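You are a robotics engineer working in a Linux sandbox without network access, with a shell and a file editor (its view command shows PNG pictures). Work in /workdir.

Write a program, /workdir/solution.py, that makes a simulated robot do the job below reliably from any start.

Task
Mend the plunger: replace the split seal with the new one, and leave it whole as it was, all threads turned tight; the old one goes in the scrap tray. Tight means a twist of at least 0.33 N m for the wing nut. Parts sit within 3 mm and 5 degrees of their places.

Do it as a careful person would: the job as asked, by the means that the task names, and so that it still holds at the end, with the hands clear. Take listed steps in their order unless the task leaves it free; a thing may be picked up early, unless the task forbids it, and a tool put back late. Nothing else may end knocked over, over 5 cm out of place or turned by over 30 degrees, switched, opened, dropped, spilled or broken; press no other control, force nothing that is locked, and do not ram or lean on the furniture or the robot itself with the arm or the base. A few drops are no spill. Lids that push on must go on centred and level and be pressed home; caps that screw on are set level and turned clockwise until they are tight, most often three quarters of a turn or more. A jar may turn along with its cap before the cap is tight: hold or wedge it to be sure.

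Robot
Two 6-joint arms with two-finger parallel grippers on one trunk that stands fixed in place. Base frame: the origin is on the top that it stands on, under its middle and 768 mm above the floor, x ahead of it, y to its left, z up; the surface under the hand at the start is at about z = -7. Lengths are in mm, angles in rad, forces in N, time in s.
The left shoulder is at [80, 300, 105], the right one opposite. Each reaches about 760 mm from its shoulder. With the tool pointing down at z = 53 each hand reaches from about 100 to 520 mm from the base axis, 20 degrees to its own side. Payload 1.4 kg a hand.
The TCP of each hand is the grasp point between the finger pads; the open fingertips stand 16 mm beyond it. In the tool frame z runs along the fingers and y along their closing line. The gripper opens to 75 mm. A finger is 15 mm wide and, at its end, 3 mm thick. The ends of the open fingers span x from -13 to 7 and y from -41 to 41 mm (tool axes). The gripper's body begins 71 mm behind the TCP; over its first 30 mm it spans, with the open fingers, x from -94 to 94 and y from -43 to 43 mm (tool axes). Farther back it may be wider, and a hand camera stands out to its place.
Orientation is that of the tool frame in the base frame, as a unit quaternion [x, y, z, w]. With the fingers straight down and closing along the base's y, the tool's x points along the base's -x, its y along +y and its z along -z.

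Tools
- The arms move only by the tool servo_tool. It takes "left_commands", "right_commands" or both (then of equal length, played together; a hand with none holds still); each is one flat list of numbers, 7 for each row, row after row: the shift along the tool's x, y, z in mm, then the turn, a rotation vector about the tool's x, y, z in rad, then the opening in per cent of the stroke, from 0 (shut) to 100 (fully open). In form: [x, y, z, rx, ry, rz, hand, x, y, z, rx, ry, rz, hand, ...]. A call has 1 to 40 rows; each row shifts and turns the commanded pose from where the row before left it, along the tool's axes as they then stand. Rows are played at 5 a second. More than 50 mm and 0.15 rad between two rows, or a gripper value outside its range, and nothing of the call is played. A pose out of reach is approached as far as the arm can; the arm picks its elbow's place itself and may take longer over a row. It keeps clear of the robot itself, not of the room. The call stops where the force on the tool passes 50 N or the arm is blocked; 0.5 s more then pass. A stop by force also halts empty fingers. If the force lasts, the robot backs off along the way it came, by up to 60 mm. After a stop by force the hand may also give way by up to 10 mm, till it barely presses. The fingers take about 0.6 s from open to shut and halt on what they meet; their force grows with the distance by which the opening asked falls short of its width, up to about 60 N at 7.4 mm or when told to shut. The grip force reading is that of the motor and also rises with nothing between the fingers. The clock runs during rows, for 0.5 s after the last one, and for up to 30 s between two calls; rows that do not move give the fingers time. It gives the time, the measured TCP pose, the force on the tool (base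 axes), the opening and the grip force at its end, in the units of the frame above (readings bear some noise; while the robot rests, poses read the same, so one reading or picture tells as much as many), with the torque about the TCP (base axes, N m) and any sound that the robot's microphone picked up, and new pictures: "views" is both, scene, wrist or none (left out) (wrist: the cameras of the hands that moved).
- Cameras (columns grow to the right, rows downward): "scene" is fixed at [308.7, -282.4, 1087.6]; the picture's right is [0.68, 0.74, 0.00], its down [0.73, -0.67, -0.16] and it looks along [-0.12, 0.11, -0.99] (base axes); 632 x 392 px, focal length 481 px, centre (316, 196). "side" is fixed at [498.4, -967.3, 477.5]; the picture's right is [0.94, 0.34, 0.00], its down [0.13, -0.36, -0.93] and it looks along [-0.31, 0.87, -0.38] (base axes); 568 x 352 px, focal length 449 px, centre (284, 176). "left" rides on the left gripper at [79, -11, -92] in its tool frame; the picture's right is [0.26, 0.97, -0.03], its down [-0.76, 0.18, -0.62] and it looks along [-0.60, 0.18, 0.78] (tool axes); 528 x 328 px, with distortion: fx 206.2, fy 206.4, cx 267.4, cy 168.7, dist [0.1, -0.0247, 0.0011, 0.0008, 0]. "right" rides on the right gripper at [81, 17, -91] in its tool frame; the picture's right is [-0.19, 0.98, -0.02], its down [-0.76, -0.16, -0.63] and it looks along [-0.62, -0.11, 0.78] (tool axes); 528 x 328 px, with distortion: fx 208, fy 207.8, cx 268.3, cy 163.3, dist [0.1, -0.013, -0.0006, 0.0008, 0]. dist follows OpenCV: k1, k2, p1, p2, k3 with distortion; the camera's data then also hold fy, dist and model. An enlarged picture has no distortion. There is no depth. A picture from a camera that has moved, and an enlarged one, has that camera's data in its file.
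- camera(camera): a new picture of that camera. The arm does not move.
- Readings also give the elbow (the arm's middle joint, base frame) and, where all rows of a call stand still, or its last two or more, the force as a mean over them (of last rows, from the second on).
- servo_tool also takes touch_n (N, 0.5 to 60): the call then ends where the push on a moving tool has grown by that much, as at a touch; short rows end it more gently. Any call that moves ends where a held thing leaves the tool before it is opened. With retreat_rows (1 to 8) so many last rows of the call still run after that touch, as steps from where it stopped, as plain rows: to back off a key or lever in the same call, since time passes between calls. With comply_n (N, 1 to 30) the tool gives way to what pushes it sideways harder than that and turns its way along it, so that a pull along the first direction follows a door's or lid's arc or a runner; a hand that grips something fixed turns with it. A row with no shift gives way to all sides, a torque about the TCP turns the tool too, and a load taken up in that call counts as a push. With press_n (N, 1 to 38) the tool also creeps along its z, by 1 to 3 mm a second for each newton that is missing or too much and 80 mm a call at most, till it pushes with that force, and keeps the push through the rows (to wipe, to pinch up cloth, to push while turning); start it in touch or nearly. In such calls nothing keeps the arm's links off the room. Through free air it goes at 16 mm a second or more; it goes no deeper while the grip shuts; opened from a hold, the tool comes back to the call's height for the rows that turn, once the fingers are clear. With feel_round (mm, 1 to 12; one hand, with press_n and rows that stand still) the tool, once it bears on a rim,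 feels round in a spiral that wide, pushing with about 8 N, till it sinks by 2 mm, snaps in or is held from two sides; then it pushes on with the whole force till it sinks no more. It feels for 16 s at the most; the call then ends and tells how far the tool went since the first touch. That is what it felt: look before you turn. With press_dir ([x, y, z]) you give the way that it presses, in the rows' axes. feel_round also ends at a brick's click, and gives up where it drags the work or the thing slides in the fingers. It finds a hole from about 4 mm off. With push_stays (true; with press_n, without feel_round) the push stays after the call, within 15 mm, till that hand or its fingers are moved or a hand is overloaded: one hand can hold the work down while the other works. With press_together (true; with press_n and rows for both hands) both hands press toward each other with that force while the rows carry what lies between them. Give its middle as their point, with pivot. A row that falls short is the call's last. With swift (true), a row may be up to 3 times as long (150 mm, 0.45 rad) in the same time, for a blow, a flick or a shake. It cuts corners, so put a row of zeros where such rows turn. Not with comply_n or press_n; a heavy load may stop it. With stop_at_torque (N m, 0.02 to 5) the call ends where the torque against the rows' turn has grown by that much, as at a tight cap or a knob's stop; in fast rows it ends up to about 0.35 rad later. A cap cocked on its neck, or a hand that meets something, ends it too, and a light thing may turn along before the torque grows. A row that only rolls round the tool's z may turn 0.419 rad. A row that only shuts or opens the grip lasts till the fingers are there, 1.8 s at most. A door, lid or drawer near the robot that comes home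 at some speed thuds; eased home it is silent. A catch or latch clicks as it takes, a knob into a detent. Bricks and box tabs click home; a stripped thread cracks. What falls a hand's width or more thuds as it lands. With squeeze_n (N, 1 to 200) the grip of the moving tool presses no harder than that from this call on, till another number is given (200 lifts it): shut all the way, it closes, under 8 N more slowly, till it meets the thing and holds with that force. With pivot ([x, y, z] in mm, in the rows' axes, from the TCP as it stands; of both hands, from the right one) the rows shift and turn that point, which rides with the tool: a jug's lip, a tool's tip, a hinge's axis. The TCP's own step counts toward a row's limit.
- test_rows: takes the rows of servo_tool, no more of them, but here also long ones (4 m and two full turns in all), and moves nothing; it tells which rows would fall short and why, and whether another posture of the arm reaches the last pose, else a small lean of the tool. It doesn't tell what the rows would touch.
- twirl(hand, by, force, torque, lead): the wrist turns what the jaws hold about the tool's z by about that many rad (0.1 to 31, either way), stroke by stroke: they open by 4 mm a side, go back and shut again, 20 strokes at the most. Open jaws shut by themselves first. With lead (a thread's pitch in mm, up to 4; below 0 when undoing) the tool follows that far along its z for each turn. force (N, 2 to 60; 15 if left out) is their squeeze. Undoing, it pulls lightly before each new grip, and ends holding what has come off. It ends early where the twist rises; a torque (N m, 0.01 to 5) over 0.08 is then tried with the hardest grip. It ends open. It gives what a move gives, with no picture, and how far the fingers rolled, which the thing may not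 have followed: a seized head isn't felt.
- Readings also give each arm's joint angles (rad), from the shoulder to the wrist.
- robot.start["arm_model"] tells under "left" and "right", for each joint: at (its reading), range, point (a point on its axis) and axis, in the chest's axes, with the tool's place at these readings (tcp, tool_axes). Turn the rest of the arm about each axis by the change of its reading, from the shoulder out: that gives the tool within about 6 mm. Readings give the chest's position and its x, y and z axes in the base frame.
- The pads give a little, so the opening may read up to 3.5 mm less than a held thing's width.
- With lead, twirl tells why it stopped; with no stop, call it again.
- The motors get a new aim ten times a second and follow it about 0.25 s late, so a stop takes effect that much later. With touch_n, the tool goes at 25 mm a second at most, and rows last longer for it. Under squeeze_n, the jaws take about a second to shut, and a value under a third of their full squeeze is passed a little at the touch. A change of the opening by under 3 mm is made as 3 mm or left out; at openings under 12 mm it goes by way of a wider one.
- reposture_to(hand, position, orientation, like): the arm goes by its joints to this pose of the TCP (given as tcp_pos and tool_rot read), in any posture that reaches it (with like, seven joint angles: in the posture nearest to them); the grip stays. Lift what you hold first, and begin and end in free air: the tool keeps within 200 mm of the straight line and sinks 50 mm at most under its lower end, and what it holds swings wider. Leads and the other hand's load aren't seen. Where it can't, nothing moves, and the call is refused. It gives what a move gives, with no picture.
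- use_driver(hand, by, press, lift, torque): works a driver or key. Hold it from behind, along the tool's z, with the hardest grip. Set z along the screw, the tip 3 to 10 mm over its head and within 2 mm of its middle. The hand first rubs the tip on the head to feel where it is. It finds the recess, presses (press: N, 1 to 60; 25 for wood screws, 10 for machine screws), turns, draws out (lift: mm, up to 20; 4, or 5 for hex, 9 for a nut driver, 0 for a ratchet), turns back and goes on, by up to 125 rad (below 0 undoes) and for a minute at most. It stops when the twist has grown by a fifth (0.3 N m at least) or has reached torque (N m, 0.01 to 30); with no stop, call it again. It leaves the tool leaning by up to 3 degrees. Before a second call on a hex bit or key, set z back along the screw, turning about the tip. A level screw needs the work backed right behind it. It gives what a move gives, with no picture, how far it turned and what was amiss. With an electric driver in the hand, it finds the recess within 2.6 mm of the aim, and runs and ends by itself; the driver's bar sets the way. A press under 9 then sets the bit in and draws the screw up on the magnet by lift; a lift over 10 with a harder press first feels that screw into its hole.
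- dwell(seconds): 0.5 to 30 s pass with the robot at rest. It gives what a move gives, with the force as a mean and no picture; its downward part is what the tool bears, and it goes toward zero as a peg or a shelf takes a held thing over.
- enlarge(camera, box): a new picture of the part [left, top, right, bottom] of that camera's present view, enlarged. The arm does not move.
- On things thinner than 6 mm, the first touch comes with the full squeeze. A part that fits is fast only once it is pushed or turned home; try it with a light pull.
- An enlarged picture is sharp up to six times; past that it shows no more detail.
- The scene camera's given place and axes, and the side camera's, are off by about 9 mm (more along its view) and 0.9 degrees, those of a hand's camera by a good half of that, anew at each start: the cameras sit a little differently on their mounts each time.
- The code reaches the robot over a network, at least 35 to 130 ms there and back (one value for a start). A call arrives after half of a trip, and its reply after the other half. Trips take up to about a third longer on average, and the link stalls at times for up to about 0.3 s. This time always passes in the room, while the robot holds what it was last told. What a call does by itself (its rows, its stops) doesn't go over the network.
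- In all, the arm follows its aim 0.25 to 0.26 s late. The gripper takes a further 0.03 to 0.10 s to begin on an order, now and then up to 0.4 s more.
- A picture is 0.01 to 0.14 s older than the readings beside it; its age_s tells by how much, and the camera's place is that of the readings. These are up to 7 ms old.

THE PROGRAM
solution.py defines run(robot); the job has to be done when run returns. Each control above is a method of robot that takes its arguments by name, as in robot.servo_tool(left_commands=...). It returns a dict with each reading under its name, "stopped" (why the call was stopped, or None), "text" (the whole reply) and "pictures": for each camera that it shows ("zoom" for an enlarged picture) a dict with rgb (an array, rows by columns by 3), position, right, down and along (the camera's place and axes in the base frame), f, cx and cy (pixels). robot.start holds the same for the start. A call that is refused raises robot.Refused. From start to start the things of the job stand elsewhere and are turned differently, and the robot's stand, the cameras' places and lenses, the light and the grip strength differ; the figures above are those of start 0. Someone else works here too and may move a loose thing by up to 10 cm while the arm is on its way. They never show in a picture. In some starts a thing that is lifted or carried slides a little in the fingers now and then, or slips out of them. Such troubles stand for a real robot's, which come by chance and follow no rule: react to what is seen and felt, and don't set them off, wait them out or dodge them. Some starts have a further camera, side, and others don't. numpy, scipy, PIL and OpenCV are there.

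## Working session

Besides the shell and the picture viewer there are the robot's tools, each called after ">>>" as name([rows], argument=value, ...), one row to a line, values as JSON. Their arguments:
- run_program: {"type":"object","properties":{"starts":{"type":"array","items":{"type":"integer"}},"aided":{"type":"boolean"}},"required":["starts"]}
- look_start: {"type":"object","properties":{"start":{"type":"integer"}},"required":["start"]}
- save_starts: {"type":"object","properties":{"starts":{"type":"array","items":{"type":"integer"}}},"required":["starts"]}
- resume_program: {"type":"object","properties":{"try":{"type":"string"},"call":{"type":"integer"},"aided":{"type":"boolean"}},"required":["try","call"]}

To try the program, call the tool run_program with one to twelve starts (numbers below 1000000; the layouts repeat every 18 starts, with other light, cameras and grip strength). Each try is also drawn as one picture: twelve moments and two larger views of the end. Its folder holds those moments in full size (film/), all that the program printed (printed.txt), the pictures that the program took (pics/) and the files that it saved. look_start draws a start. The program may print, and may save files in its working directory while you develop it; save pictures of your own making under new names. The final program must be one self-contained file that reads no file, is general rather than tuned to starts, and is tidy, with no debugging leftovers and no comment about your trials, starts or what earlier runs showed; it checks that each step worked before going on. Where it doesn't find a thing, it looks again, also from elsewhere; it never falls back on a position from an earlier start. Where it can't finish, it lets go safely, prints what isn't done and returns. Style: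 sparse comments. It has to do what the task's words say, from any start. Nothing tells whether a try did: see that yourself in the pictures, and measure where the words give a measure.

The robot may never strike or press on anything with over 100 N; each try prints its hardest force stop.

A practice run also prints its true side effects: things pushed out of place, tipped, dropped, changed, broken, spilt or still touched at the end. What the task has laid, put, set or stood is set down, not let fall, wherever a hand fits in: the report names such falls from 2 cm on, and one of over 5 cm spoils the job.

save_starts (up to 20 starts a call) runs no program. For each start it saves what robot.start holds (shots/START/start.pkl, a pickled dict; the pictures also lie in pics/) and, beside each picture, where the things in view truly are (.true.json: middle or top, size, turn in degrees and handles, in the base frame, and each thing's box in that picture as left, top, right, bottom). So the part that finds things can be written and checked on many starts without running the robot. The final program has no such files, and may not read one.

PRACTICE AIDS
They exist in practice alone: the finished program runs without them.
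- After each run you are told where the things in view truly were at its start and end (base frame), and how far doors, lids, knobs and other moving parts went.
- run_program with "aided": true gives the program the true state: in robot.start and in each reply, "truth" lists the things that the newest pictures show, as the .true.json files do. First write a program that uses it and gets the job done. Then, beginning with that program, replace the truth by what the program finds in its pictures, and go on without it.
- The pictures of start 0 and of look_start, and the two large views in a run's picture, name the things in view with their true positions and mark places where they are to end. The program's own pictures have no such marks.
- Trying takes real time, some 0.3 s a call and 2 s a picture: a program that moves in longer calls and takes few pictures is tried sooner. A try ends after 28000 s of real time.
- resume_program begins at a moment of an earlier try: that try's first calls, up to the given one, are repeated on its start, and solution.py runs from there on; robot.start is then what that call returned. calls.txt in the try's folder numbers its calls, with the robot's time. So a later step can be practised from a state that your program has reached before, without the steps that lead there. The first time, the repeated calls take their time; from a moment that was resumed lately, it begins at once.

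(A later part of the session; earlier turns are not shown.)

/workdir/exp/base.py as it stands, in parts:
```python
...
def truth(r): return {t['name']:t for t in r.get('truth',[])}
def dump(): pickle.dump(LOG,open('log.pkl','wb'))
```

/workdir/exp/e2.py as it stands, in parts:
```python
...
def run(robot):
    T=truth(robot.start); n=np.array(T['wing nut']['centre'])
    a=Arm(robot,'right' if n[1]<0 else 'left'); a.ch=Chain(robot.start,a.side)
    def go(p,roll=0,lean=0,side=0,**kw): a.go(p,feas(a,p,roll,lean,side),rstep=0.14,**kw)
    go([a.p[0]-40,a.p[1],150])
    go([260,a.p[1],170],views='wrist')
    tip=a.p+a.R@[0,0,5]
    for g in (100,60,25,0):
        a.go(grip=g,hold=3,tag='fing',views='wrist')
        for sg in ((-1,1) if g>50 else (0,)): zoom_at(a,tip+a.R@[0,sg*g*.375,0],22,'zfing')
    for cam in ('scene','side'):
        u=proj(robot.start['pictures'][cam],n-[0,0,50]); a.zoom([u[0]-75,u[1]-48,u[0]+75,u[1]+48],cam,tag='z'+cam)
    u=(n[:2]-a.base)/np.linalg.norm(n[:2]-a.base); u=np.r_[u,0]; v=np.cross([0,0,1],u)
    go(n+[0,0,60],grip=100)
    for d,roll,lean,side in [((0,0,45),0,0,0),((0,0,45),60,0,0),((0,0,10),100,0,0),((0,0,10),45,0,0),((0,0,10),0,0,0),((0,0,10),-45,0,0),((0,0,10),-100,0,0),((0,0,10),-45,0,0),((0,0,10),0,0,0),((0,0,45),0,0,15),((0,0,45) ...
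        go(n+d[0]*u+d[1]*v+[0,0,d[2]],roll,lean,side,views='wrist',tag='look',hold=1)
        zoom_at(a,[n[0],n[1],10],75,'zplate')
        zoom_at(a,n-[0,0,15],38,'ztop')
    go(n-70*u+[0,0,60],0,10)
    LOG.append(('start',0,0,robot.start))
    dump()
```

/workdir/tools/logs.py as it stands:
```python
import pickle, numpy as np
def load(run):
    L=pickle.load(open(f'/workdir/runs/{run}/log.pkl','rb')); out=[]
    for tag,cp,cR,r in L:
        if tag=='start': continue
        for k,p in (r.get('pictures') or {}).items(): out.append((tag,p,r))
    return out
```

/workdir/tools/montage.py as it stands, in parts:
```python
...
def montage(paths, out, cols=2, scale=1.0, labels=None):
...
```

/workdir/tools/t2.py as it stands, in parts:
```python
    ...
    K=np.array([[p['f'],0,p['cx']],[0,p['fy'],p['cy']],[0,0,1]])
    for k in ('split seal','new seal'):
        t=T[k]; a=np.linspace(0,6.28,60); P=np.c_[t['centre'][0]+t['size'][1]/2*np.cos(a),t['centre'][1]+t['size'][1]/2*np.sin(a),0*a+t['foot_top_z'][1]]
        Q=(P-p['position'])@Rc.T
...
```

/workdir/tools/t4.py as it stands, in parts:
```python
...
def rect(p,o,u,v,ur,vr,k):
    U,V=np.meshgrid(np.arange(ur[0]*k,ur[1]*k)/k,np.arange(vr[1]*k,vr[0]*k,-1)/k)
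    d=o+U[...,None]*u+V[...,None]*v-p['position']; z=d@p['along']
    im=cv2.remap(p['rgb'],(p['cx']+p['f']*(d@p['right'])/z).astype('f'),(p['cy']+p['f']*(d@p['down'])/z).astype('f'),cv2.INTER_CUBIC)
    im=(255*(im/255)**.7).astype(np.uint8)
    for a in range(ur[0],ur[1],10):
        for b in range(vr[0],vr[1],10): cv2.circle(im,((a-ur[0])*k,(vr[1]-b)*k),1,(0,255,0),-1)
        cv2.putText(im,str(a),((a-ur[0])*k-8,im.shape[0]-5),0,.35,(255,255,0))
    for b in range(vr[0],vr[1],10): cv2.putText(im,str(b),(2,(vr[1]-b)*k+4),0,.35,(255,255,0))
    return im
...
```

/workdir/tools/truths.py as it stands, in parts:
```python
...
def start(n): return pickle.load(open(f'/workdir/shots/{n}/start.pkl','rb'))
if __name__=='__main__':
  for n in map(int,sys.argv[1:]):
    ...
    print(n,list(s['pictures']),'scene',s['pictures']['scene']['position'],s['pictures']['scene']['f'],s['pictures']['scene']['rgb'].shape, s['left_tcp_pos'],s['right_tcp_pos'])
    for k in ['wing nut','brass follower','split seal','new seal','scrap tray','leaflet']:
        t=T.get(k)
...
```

View /workdir/view/a.png

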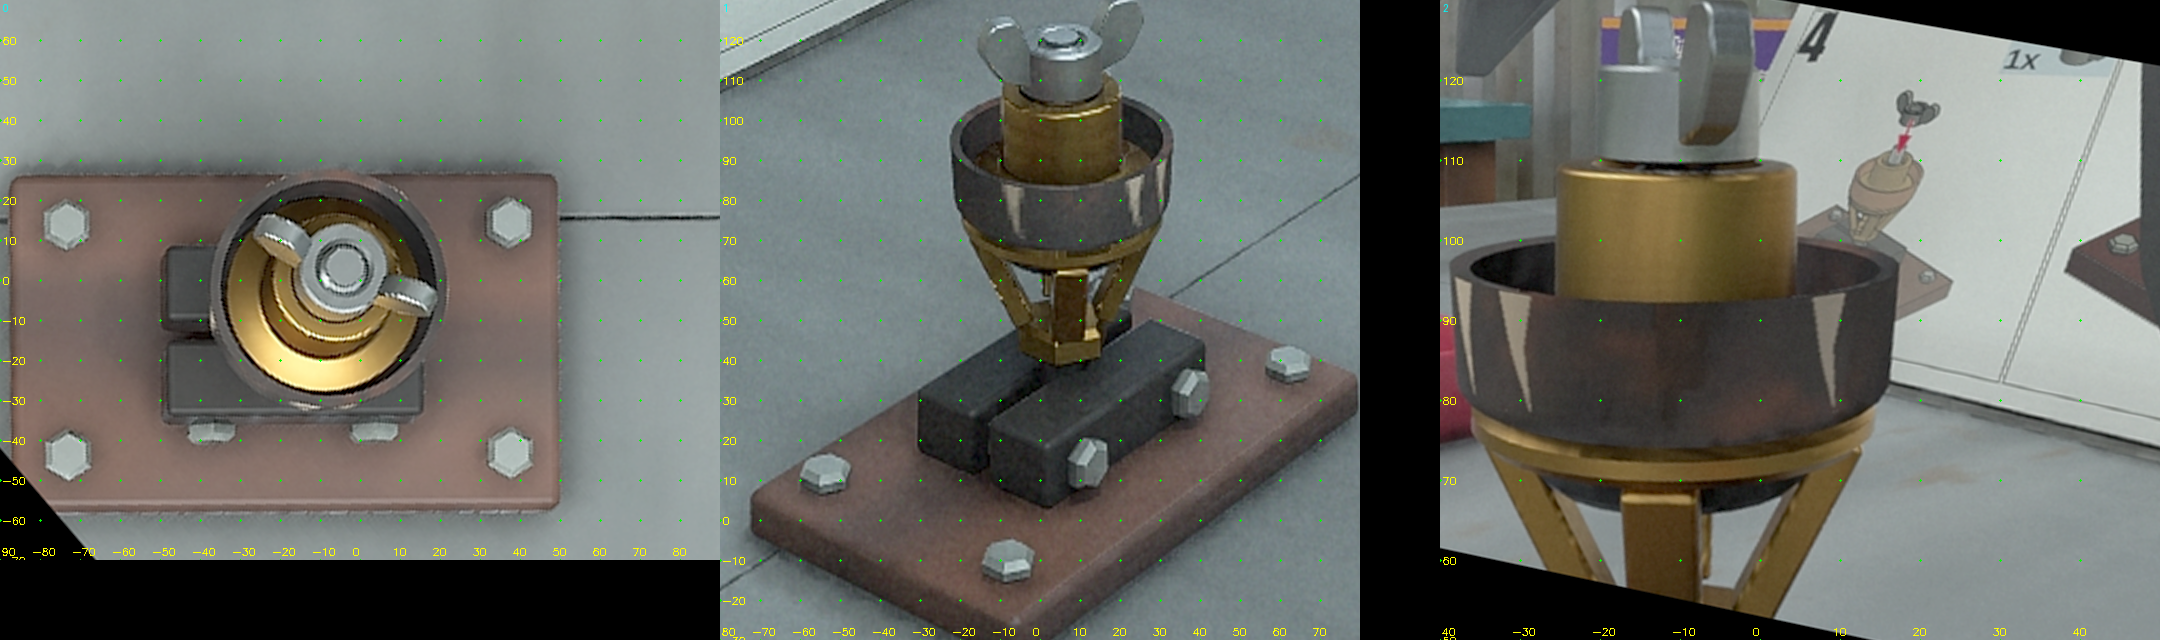

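```bash
cd /workdir && mkdir -p src && cat > src/a_math.py <<'EOF'
import cv2
import numpy as np
from scipy.spatial.transform import Rotation

X, Y, Z = np.eye(3)
DEG = np.pi / 180


def unit(v):
    return v / (np.linalg.norm(v, axis=-1, keepdims=True) + 1e-12)


def norm(v):
    return float(np.linalg.norm(v))


def wrap(angle, period=2 * np.pi):
    return (angle + period / 2) % period - period / 2


def rot(v):
    return cv2.Rodrigues(np.asarray(v, float))[0]


def rotvec(R):
    return Rotation.from_matrix(R[:3, :3]).as_rotvec()


def pose(p=(0, 0, 0), R=np.eye(3)):
    T = np.eye(4)
    T[:3, :3], T[:3, 3] = R, p
    return T


def spin(angle):
    return pose(R=rot(Z * angle))


def inv(T):
    return pose(-T[:3, :3].T @ T[:3, 3], T[:3, :3].T)


def apply(T, P):
    return np.asarray(P) @ T[:3, :3].T + T[:3, 3]


def nudge(T, d):
    """Shift T by d[:3] and turn it about its own origin by d[3:], both in the outer axes."""
    d = np.r_[d, np.zeros(6 - len(d))]
    return pose(T[:3, 3] + d[:3], rot(d[3:]) @ T[:3, :3])


def gap(A, B):
    """The nudge that takes A to B."""
    return np.r_[B[:3, 3] - A[:3, 3], rotvec(B[:3, :3] @ A[:3, :3].T)]


def heading(T):
    return np.arctan2(T[1, 0], T[0, 0])


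def slope(T):
    return np.arccos(np.clip(T[2, 2], -1, 1))


def swing(a, b):
    """The shortest rotation vector from direction a to direction b."""
    c = np.cross(a, b)
    return unit(c) * np.arctan2(norm(c), a @ b)
EOF
cat > src/b_edges.py <<'EOF'


# ---------------------------------------------------------------- shapes and their edges in pictures

class Shape:
    """Edges to look for in pictures, and the solids that hide them."""

    def __init__(self):
        self.curves, self.drums, self.solids = [], [], []

    def line(self, a, b, n):
        a, b = np.array(a, float), np.array(b, float)
        share = (np.arange(n)[:, None] + 1) / (n + 1)
        self.curves.append((a + share * (b - a), np.tile(unit(b - a), (n, 1))))

    def chain(self, corners, n, closed=True):
        for a, b in zip(corners, list(corners[1:]) + list(corners[:closed])):
            self.line(a, b, n)

    def circle(self, r, z, n):
        a = np.arange(n) * 2 * np.pi / n
        self.curves.append((np.c_[r * np.cos(a), r * np.sin(a), np.full(n, z)],
                            np.c_[-np.sin(a), np.cos(a), np.zeros(n)]))

    def tube(self, inner, outer, low, high, n=0):
        def inside(P):
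            r2 = P[..., 0] ** 2 + P[..., 1] ** 2
            return (r2 >= inner ** 2) & (r2 < outer ** 2) & (P[..., 2] > low) & (P[..., 2] < high)
        self.solids.append(inside)
        if n:
            self.drums.append((outer, np.linspace(low, high, n + 2)[1:-1]))

    def box(self, low, high):
        self.solids.append(lambda P: ((P > low) & (P < high)).all(-1))

    def edges(self, eye):
        curves = list(self.curves)
        for r, z in self.drums:
            for side in (-1, 1):
                a = np.arctan2(eye[1], eye[0]) + side * np.arccos(min(1, r / (np.hypot(*eye[:2]) + 1e-9)))
                curves.append((np.outer(z, Z) + [r * np.cos(a), r * np.sin(a), 0], np.tile(Z, (len(z), 1))))
        return [np.vstack([np.zeros((0, 3))] + [c[k] for c in curves]) for k in (0, 1)]


class Body:
    def __init__(self, shape, T, scale=(1, 1, 1)):
        self.shape, self.out = shape, T @ np.diag([*scale, 1])
        self.back = np.linalg.inv(self.out)

    def edges(self, eye):
        P, along = self.shape.edges(apply(self.back, eye))
        return apply(self.out, P), along @ self.out[:3, :3].T

    def holds(self, P):
        local = apply(self.back, P)
        return np.any([inside(local) for inside in self.shape.solids], axis=0)


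def in_sight(P, eye, bodies):
    steps = np.r_[0.9, 1.6, np.arange(2.5, 60, 2), np.arange(62, 150, 4)]
    march = P[:, None] + unit(eye - P)[:, None] * steps[:, None]
    free = np.ones(len(P), bool)
    for body in bodies:
        free[free] = ~body.holds(march[free]).any(1)
    return free


class View:
    """A pinhole picture; T is the pose given for its camera."""

    def __init__(self, picture):
        axes = np.array([picture[k] for k in ("right", "down", "along")]).T
        self.T = pose(picture["position"], Rotation.from_matrix(axes).as_matrix())
        self.f, self.centre = picture["f"], np.array([picture["cx"], picture["cy"]]) - 0.5
        self.rgb = np.ascontiguousarray(picture["rgb"], np.uint8)
        if picture.get("dist") is not None:
            ideal = np.array([[self.f, 0, self.centre[0]], [0, self.f, self.centre[1]], [0, 0, 1]])
            lens = ideal.copy()
            lens[1, 1] = picture.get("fy", self.f)
            maps = cv2.initUndistortRectifyMap(lens, np.array(picture["dist"], float), None, ideal,
                                               self.rgb.shape[1::-1], cv2.CV_32FC1)
            self.rgb = cv2.remap(self.rgb, *maps, cv2.INTER_LINEAR, borderMode=cv2.BORDER_REPLICATE)
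        self.size = np.array(self.rgb.shape[1::-1])
        r, g, b = cv2.split(np.log(cv2.GaussianBlur(self.rgb.astype(np.float32), (0, 0), 0.8) + 40))
        self.tones = cv2.merge([(r + g + b) / 3, r - g, (r + g) / 2 - b])

    def project(self, eye, P):
        local = apply(inv(eye), P)
        return self.centre + self.f * local[..., :2] / np.maximum(local[..., 2:], 1)

    def rays(self, eye, pixels):
        flat = (np.asarray(pixels, float) - self.centre) / self.f
        return np.concatenate([flat, np.ones_like(flat[..., :1])], -1) @ eye[:3, :3].T

    def on_level(self, eye, pixels, z):
        rays = self.rays(eye, pixels)
        return eye[:3, 3] + rays * (z - eye[2, 3]) / np.minimum(rays[..., 2:], -1e-3)

    def shows(self, pixels, margin=3):
        return ((pixels >= margin) & (pixels < self.size - margin)).all(-1)

    def steps_across(self, pixels, normals, reach):
        """Offsets and strengths of the four clearest steps in tone along each normal."""
        offsets = np.arange(-reach - 2, reach + 3)
        line = pixels[:, None] + offsets[:, None] * normals[:, None]
        aside = (normals[:, ::-1] * [-1, 1])[:, None]
        tones = sum(cv2.remap(self.tones, (line + k * aside).astype(np.float32), None, cv2.INTER_LINEAR,
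                              borderMode=cv2.BORDER_REPLICATE) for k in (-2.4, -1.2, 0, 1.2, 2.4)) / 5
        rise = np.linalg.norm(tones[:, 2:] - tones[:, :-2], axis=2)
        before, here, after = rise[:, :-2], rise[:, 1:-1], rise[:, 2:]
        peaks = np.where((here >= before) & (here > after) & (here > 0.03), here, 0)
        exact = offsets[2:-2] + 0.5 * (after - before) / np.maximum(2 * here - before - after, 1e-6)
        best = np.argsort(-peaks, axis=1)[:, :4]
        return np.take_along_axis(exact, best, 1), np.take_along_axis(peaks, best, 1)

    def edge_maps(self, slack):
        """For eight directions, how clear an edge facing that way lies within slack pixels."""
        gx, gy = (cv2.Sobel(cv2.GaussianBlur(self.tones, (0, 0), 0.8), -1, k, 1 - k, scale=0.25) for k in (1, 0))
        xx, yy, xy = (gx * gx).sum(2), (gy * gy).sum(2), (gx * gy).sum(2)
        facing = 0.5 * np.arctan2(2 * xy, xx - yy)
        clear = np.clip((np.sqrt(xx + yy) - 0.025) / 0.15, 0, 1)
        disc = cv2.getStructuringElement(cv2.MORPH_ELLIPSE, (2 * slack + 1,) * 2)
        maps = [clear * np.clip(np.cos(2 * (facing - k * np.pi / 8)), 0, 1) ** 3 for k in range(8)]
        return np.array([cv2.GaussianBlur(cv2.dilate(m.astype(np.float32), disc), (0, 0), slack / 2) for m in maps])


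def outline(view, eye, bodies, screens=()):
    """The visible edge points of the bodies: their indices, pixels, normals and millimetres a pixel."""
    P, along = (np.vstack(part) for part in zip(*(body.edges(eye[:3, 3]) for body in bodies)))
    pixels, depth = view.project(eye, P), apply(inv(eye), P)[:, 2]
    index = np.flatnonzero(view.shows(pixels) & (depth > 20))
    index = index[in_sight(P[index], eye[:3, 3], [*bodies, *screens])]
    along = unit(view.project(eye, P[index] + 0.1 * along[index]) - pixels[index])
    return index, pixels[index], along[:, ::-1] * [-1, 1], depth[index] / view.f


def best_shift(maps, pixels, normals, reach):
    """The shift in pixels, up to reach, that lays an outline best on the edge maps, and its score."""
    if len(pixels) < 12:
        return np.zeros(2), 0.0
    padded = np.pad(maps, ((0, 0), (reach, reach + 1), (reach, reach + 1)), constant_values=0.15)
    facing = np.rint(np.arctan2(normals[:, 1], normals[:, 0]) * 8 / np.pi).astype(int) % 8
    total = np.zeros((2 * reach + 1,) * 2, np.float32)
    for k, (u, v) in zip(facing, np.rint(pixels).astype(int)):
        total += padded[k, v:v + 2 * reach + 1, u:u + 2 * reach + 1]
    _, top, _, place = cv2.minMaxLoc(total)
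    return np.array(place, float) - reach, top / len(pixels)


def fit(stage, spread, x=None, reaches=(2.5, 1.5, 0.8, 0.5)):
    """Find the x, about zero with the given spread, for which stage(x) lies on the pictures' edges.

    stage(x) lists (view, camera pose, bodies, screening bodies).
    Returns x, the share of the edge points that were met, and their number."""
    spread = np.asarray(spread, float)
    x = np.zeros(len(spread)) if x is None else np.array(x, float)
    met = np.zeros(0)
    for reach in reaches:
        shifted = [stage(x + 1e-3 * step) for step in np.diag(spread)]
        parts = []
        for k, (view, eye, bodies, screens) in enumerate(stage(x)):
            index, pixels, normals, grain = outline(view, eye, bodies, screens)
            if len(index) < 4:
                continue
            columns = []
            for _, eye2, bodies2, _ in (other[k] for other in shifted):
                P = np.vstack([body.edges(eye2[:3, 3])[0] for body in bodies2])[index]
                columns.append(((view.project(eye2, P) - pixels) * normals).sum(1) / 1e-3)
            width = np.maximum(reach / grain, 1.2 + reach)
            parts.append((np.array(columns).T, width, *view.steps_across(pixels, normals, int(width.max()) + 2)))
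        if not parts:
            return x, 0.0, 0
        slopes, width, offsets, strength = (np.concatenate(part) for part in zip(*parts))
        strength = strength / (strength + 0.1)
        step, rows = np.zeros(len(x)), np.arange(len(width))
        for narrowing in (1, 1, 0.8, 0.8, 0.6, 0.6):
            misses = offsets - (slopes @ step)[:, None]
            trust = strength / (1 + (misses / (0.7 * narrowing * width[:, None])) ** 2) ** 2
            pick = trust.argmax(1)
            weight = trust[rows, pick] / (0.7 * width) ** 2
            step = np.linalg.solve(slopes.T @ (slopes * weight[:, None]) + np.eye(len(x)),
                                   slopes.T @ (weight * offsets[rows, pick]) - x / spread)
        x += step * spread
        met = (np.abs(misses[rows, pick]) < 0.6 * width) & (strength[rows, pick] > 0.3)
    return x, float(met.mean()), len(met)
EOF
cat > tools/dims.py <<'EOF'
import sys; sys.path[:0]=['/workdir/tools','/workdir/exp']
from logs import *; from montage import *; from truths import truth,start
exec(open('/workdir/src/a_math.py').read()+open('/workdir/src/b_edges.py').read())
np.set_printoptions(precision=2, suppress=True, linewidth=200)
D0=dict(px=68.5,py=41.5,pz=8,bx=55.3,by=28.7,br=6.1,bz=12.5,jx=32.3,jy=21,jz=27,sr=27.8,si=25,s0=68,s1=85,fr=21.8,fz=76,br2=15,f1=97,hr=9.8,h1=12,hi=5.5,tr=4,tz=109)
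def shapes(d):
    d=type('D',(),d)
    b=Shape(); rect=np.array([[1,1,1],[-1,1,1],[-1,-1,1],[1,-1,1.]])
    b.chain(rect*[d.px,d.py,d.pz],16); b.chain(rect*[d.px,d.py,0.5],16); b.box([-d.px,-d.py,0],[d.px,d.py,d.pz])
    a=np.arange(6)*np.pi/3
    for c in rect*[d.bx,d.by,d.bz]: b.chain(c+d.br*np.c_[np.sin(a),np.cos(a),0*a],2)
    b.chain(rect*[d.jx,d.jy,d.jz],8); b.box([-d.jx,-d.jy,0],[d.jx,d.jy,d.jz])
    b.tube(0,12,27,45); b.tube(0,19,45,58); b.tube(0,25.3,58,68); b.circle(d.tr,d.tz,16)
    s=Shape(); s.circle(d.sr,d.s1,60); s.circle(d.si,d.s1,60); s.circle(d.sr,d.s0,60); s.tube(d.si,d.sr,d.s0,d.s1,5)
    s.circle(d.fr,d.fz,48); s.tube(0,d.fr,70,d.fz); s.circle(d.br2,d.f1,40); s.tube(0,d.br2,70,d.f1,6)
    n=Shape(); n.circle(d.hr,d.h1,32); n.circle(d.hi,d.h1,20); n.circle(d.hr,0,32); n.tube(d.hi,d.hr,0,d.h1,4)
    n.box([8,-3,2],[22,3,20]); n.box([-22,-3,2],[-8,3,20])
    return b,s,n
def draw(view,eye,bodies,screens=(),k=1):
    im=cv2.resize(view.rgb,None,fx=k,fy=k,interpolation=cv2.INTER_CUBIC)
    im=(255*(im/255)**.75).astype(np.uint8)
    for u in outline(view,eye,bodies,screens)[1]: cv2.circle(im,tuple(np.rint(((u+.5)*k-.5)*16).astype(int).tolist()),14,(0,255,0),-1,cv2.LINE_AA,4)
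    return im
def turn_to(view,eye,pix,shift):
    return nudge(eye,np.r_[0,0,0,swing(unit(view.rays(eye,pix+shift)),unit(view.rays(eye,pix)))])
if __name__=='__main__':
  for n in map(int,sys.argv[1:]):
    T=truth(n); L=load(f'006_start{n}'); z0=T['new seal']['foot_top_z'][0]
    W=pose([*T['split seal']['centre'][:2],z0],rot(Z*DEG*T['split seal']['yaw']))
    s=sum(T['split seal']['size'][:2]+T['brass follower']['size'][:2])/(111+89); h=(T['brass follower']['foot_top_z'][1]-z0)/97
    ny=DEG*(T['wing nut']['yaw']-T['split seal']['yaw']); nz=T['wing nut']['foot_top_z'][0]-z0
    def bodies(sh,h=h,nz=nz): return [Body(sh[0],W,(s,s,h)),Body(sh[1],W,(s,s,h)),Body(sh[2],W@pose([0,0,nz])@spin(ny),(s,s,h))]
    B=bodies(shapes(D0)); looks=[]
    for i,(t,p,r) in enumerate(L):
        if t!='look': continue
        v=View(p); zs=[View(L[i+1][1]),View(L[i+2][1])]; eye=v.T
        _,pix,nor,_=outline(v,eye,B); sh,sc=best_shift(v.edge_maps(3),pix,nor,40); eye=turn_to(v,eye,pix.mean(0),sh)
        x,met,cnt=fit(lambda x:[(v,nudge(eye,x),B,())],[10,10,10,.05,.05,.05],reaches=(6,4,3,2)); eye=nudge(eye,x)
        x,met2,cnt=fit(lambda x:[(z,nudge(eye,x),B,()) for z in zs],[10,10,10,.05,.05,.05],reaches=(2.5,1.5,1)); eye=nudge(eye,x)
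        g=gap(v.T,eye); print(round(sc,2),round(met,2),round(met2,2),cnt,g[:3],g[3:]/DEG)
        looks.append([zs,eye,r,v.T])
    keys=[k for k in D0 if k not in('sr',)]; D=dict(D0)
    for it in range(2):
        def stage(x):
            B=bodies(shapes({**D,**{k:D[k]+x[i] for i,k in enumerate(keys)}}),nz=nz+x[len(keys)])
            return [(z,nudge(l[1],x[len(keys)+1+6*j:][:6]),B,()) for j,l in enumerate(looks) for z in l[0]]
        x,met,cnt=fit(stage,[2]*(len(keys)+1)+[10,10,10,.05,.05,.05]*len(looks),reaches=(1.2,.8,.5) if it==0 else (.6,.5))
        D.update({k:D[k]+x[i] for i,k in enumerate(keys)}); nz+=x[len(keys)]
        for j,l in enumerate(looks): l[1]=nudge(l[1],x[len(keys)+1+6*j:][:6])
    print(n,round(s,3),round(h,3),round(met,2),round(nz/h,2),{k:round(float(v),2) for k,v in D.items()})
    B=bodies(shapes(D),nz=nz)
    montage([draw(looks[j][0][k],looks[j][1],B,k=1.5) for j in (0,6,14) for k in (0,1)],f'view/d{n}.png',2)
    pickle.dump([(l[1],{k:v for k,v in l[2].items() if k!='pictures'},l[3]) for l in looks],open(f'view/eyes{n}.pkl','wb'))
EOF
time python3 tools/dims.py 16
```

```text
0.83 0.85 0.79 756 [12.07 -0.91 -0.77] [-3.06  1.74  0.74]
0.8 0.81 0.77 667 [ 8.77  1.33 -3.03] [-2.87  1.36  0.29]
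0.8 0.86 0.74 631 [ 2.41  2.7  -3.75] [-4.03 -0.05 -0.04]
0.78 0.75 0.76 580 [10.78  0.82 -1.95] [-2.69  1.64  0.73]
0.79 0.84 0.74 700 [12.86 -2.52 -0.18] [-3.16  1.72  0.84]
0.75 0.89 0.72 664 [13.65 -8.52 -4.7 ] [-1.54  2.78  0.87]
0.67 0.7 0.51 537 [-0.31  1.73 -4.04] [-5.5  -0.29  0.25]
0.73 0.75 0.58 655 [ 4.19 -7.88  2.34] [-2.78  0.32 -0.02]
0.79 0.85 0.75 706 [13.39 -2.46 -0.18] [-3.01  1.6   0.77]
0.82 0.83 0.8 734 [12.45  0.59 -0.4 ] [-2.88  2.07  0.68]
0.82 0.88 0.74 695 [14.09 -1.69  0.85] [-3.37  2.24  0.01]
0.86 0.83 0.86 515 [10.8 -2.  -0.9] [-3.57  1.94  0.95]
0.84 0.85 0.65 658 [18.1  -4.56 -1.99] [-2.58  2.86  0.57]
0.76 0.79 0.66 622 [8.87 1.16 0.89] [-2.45  1.82  0.12]
0.84 0.87 0.71 550 [12.78 -2.64  3.87] [-3.7   2.91  0.49]
0.76 0.84 0.77 495 [ 9.15 -9.29 -2.44] [-2.75  1.72  0.85]
16 1.0 1.0 0.77 97.31 {'px': 69.39, 'py': 42.52, 'pz': 8.89, 'bx': 55.78, 'by': 28.96, 'br': 6.51, 'bz': 13.87, 'jx': 32.06, 'jy': 21.23, 'jz': 25.95, 'sr': 27.8, 'si': 25.29, 's0': 67.06, 's1': 83.67, 'fr': 22.9, 'fz': 75.54, 'br2': 15.0, 'f1': 95.66, 'hr': 10.23, 'h1': 10.37, 'hi': 5.57, 'tr': 4.63, 'tz': 108.66}
real	0m10.345s
user	0m10.302s
sys	0m0.318s
```

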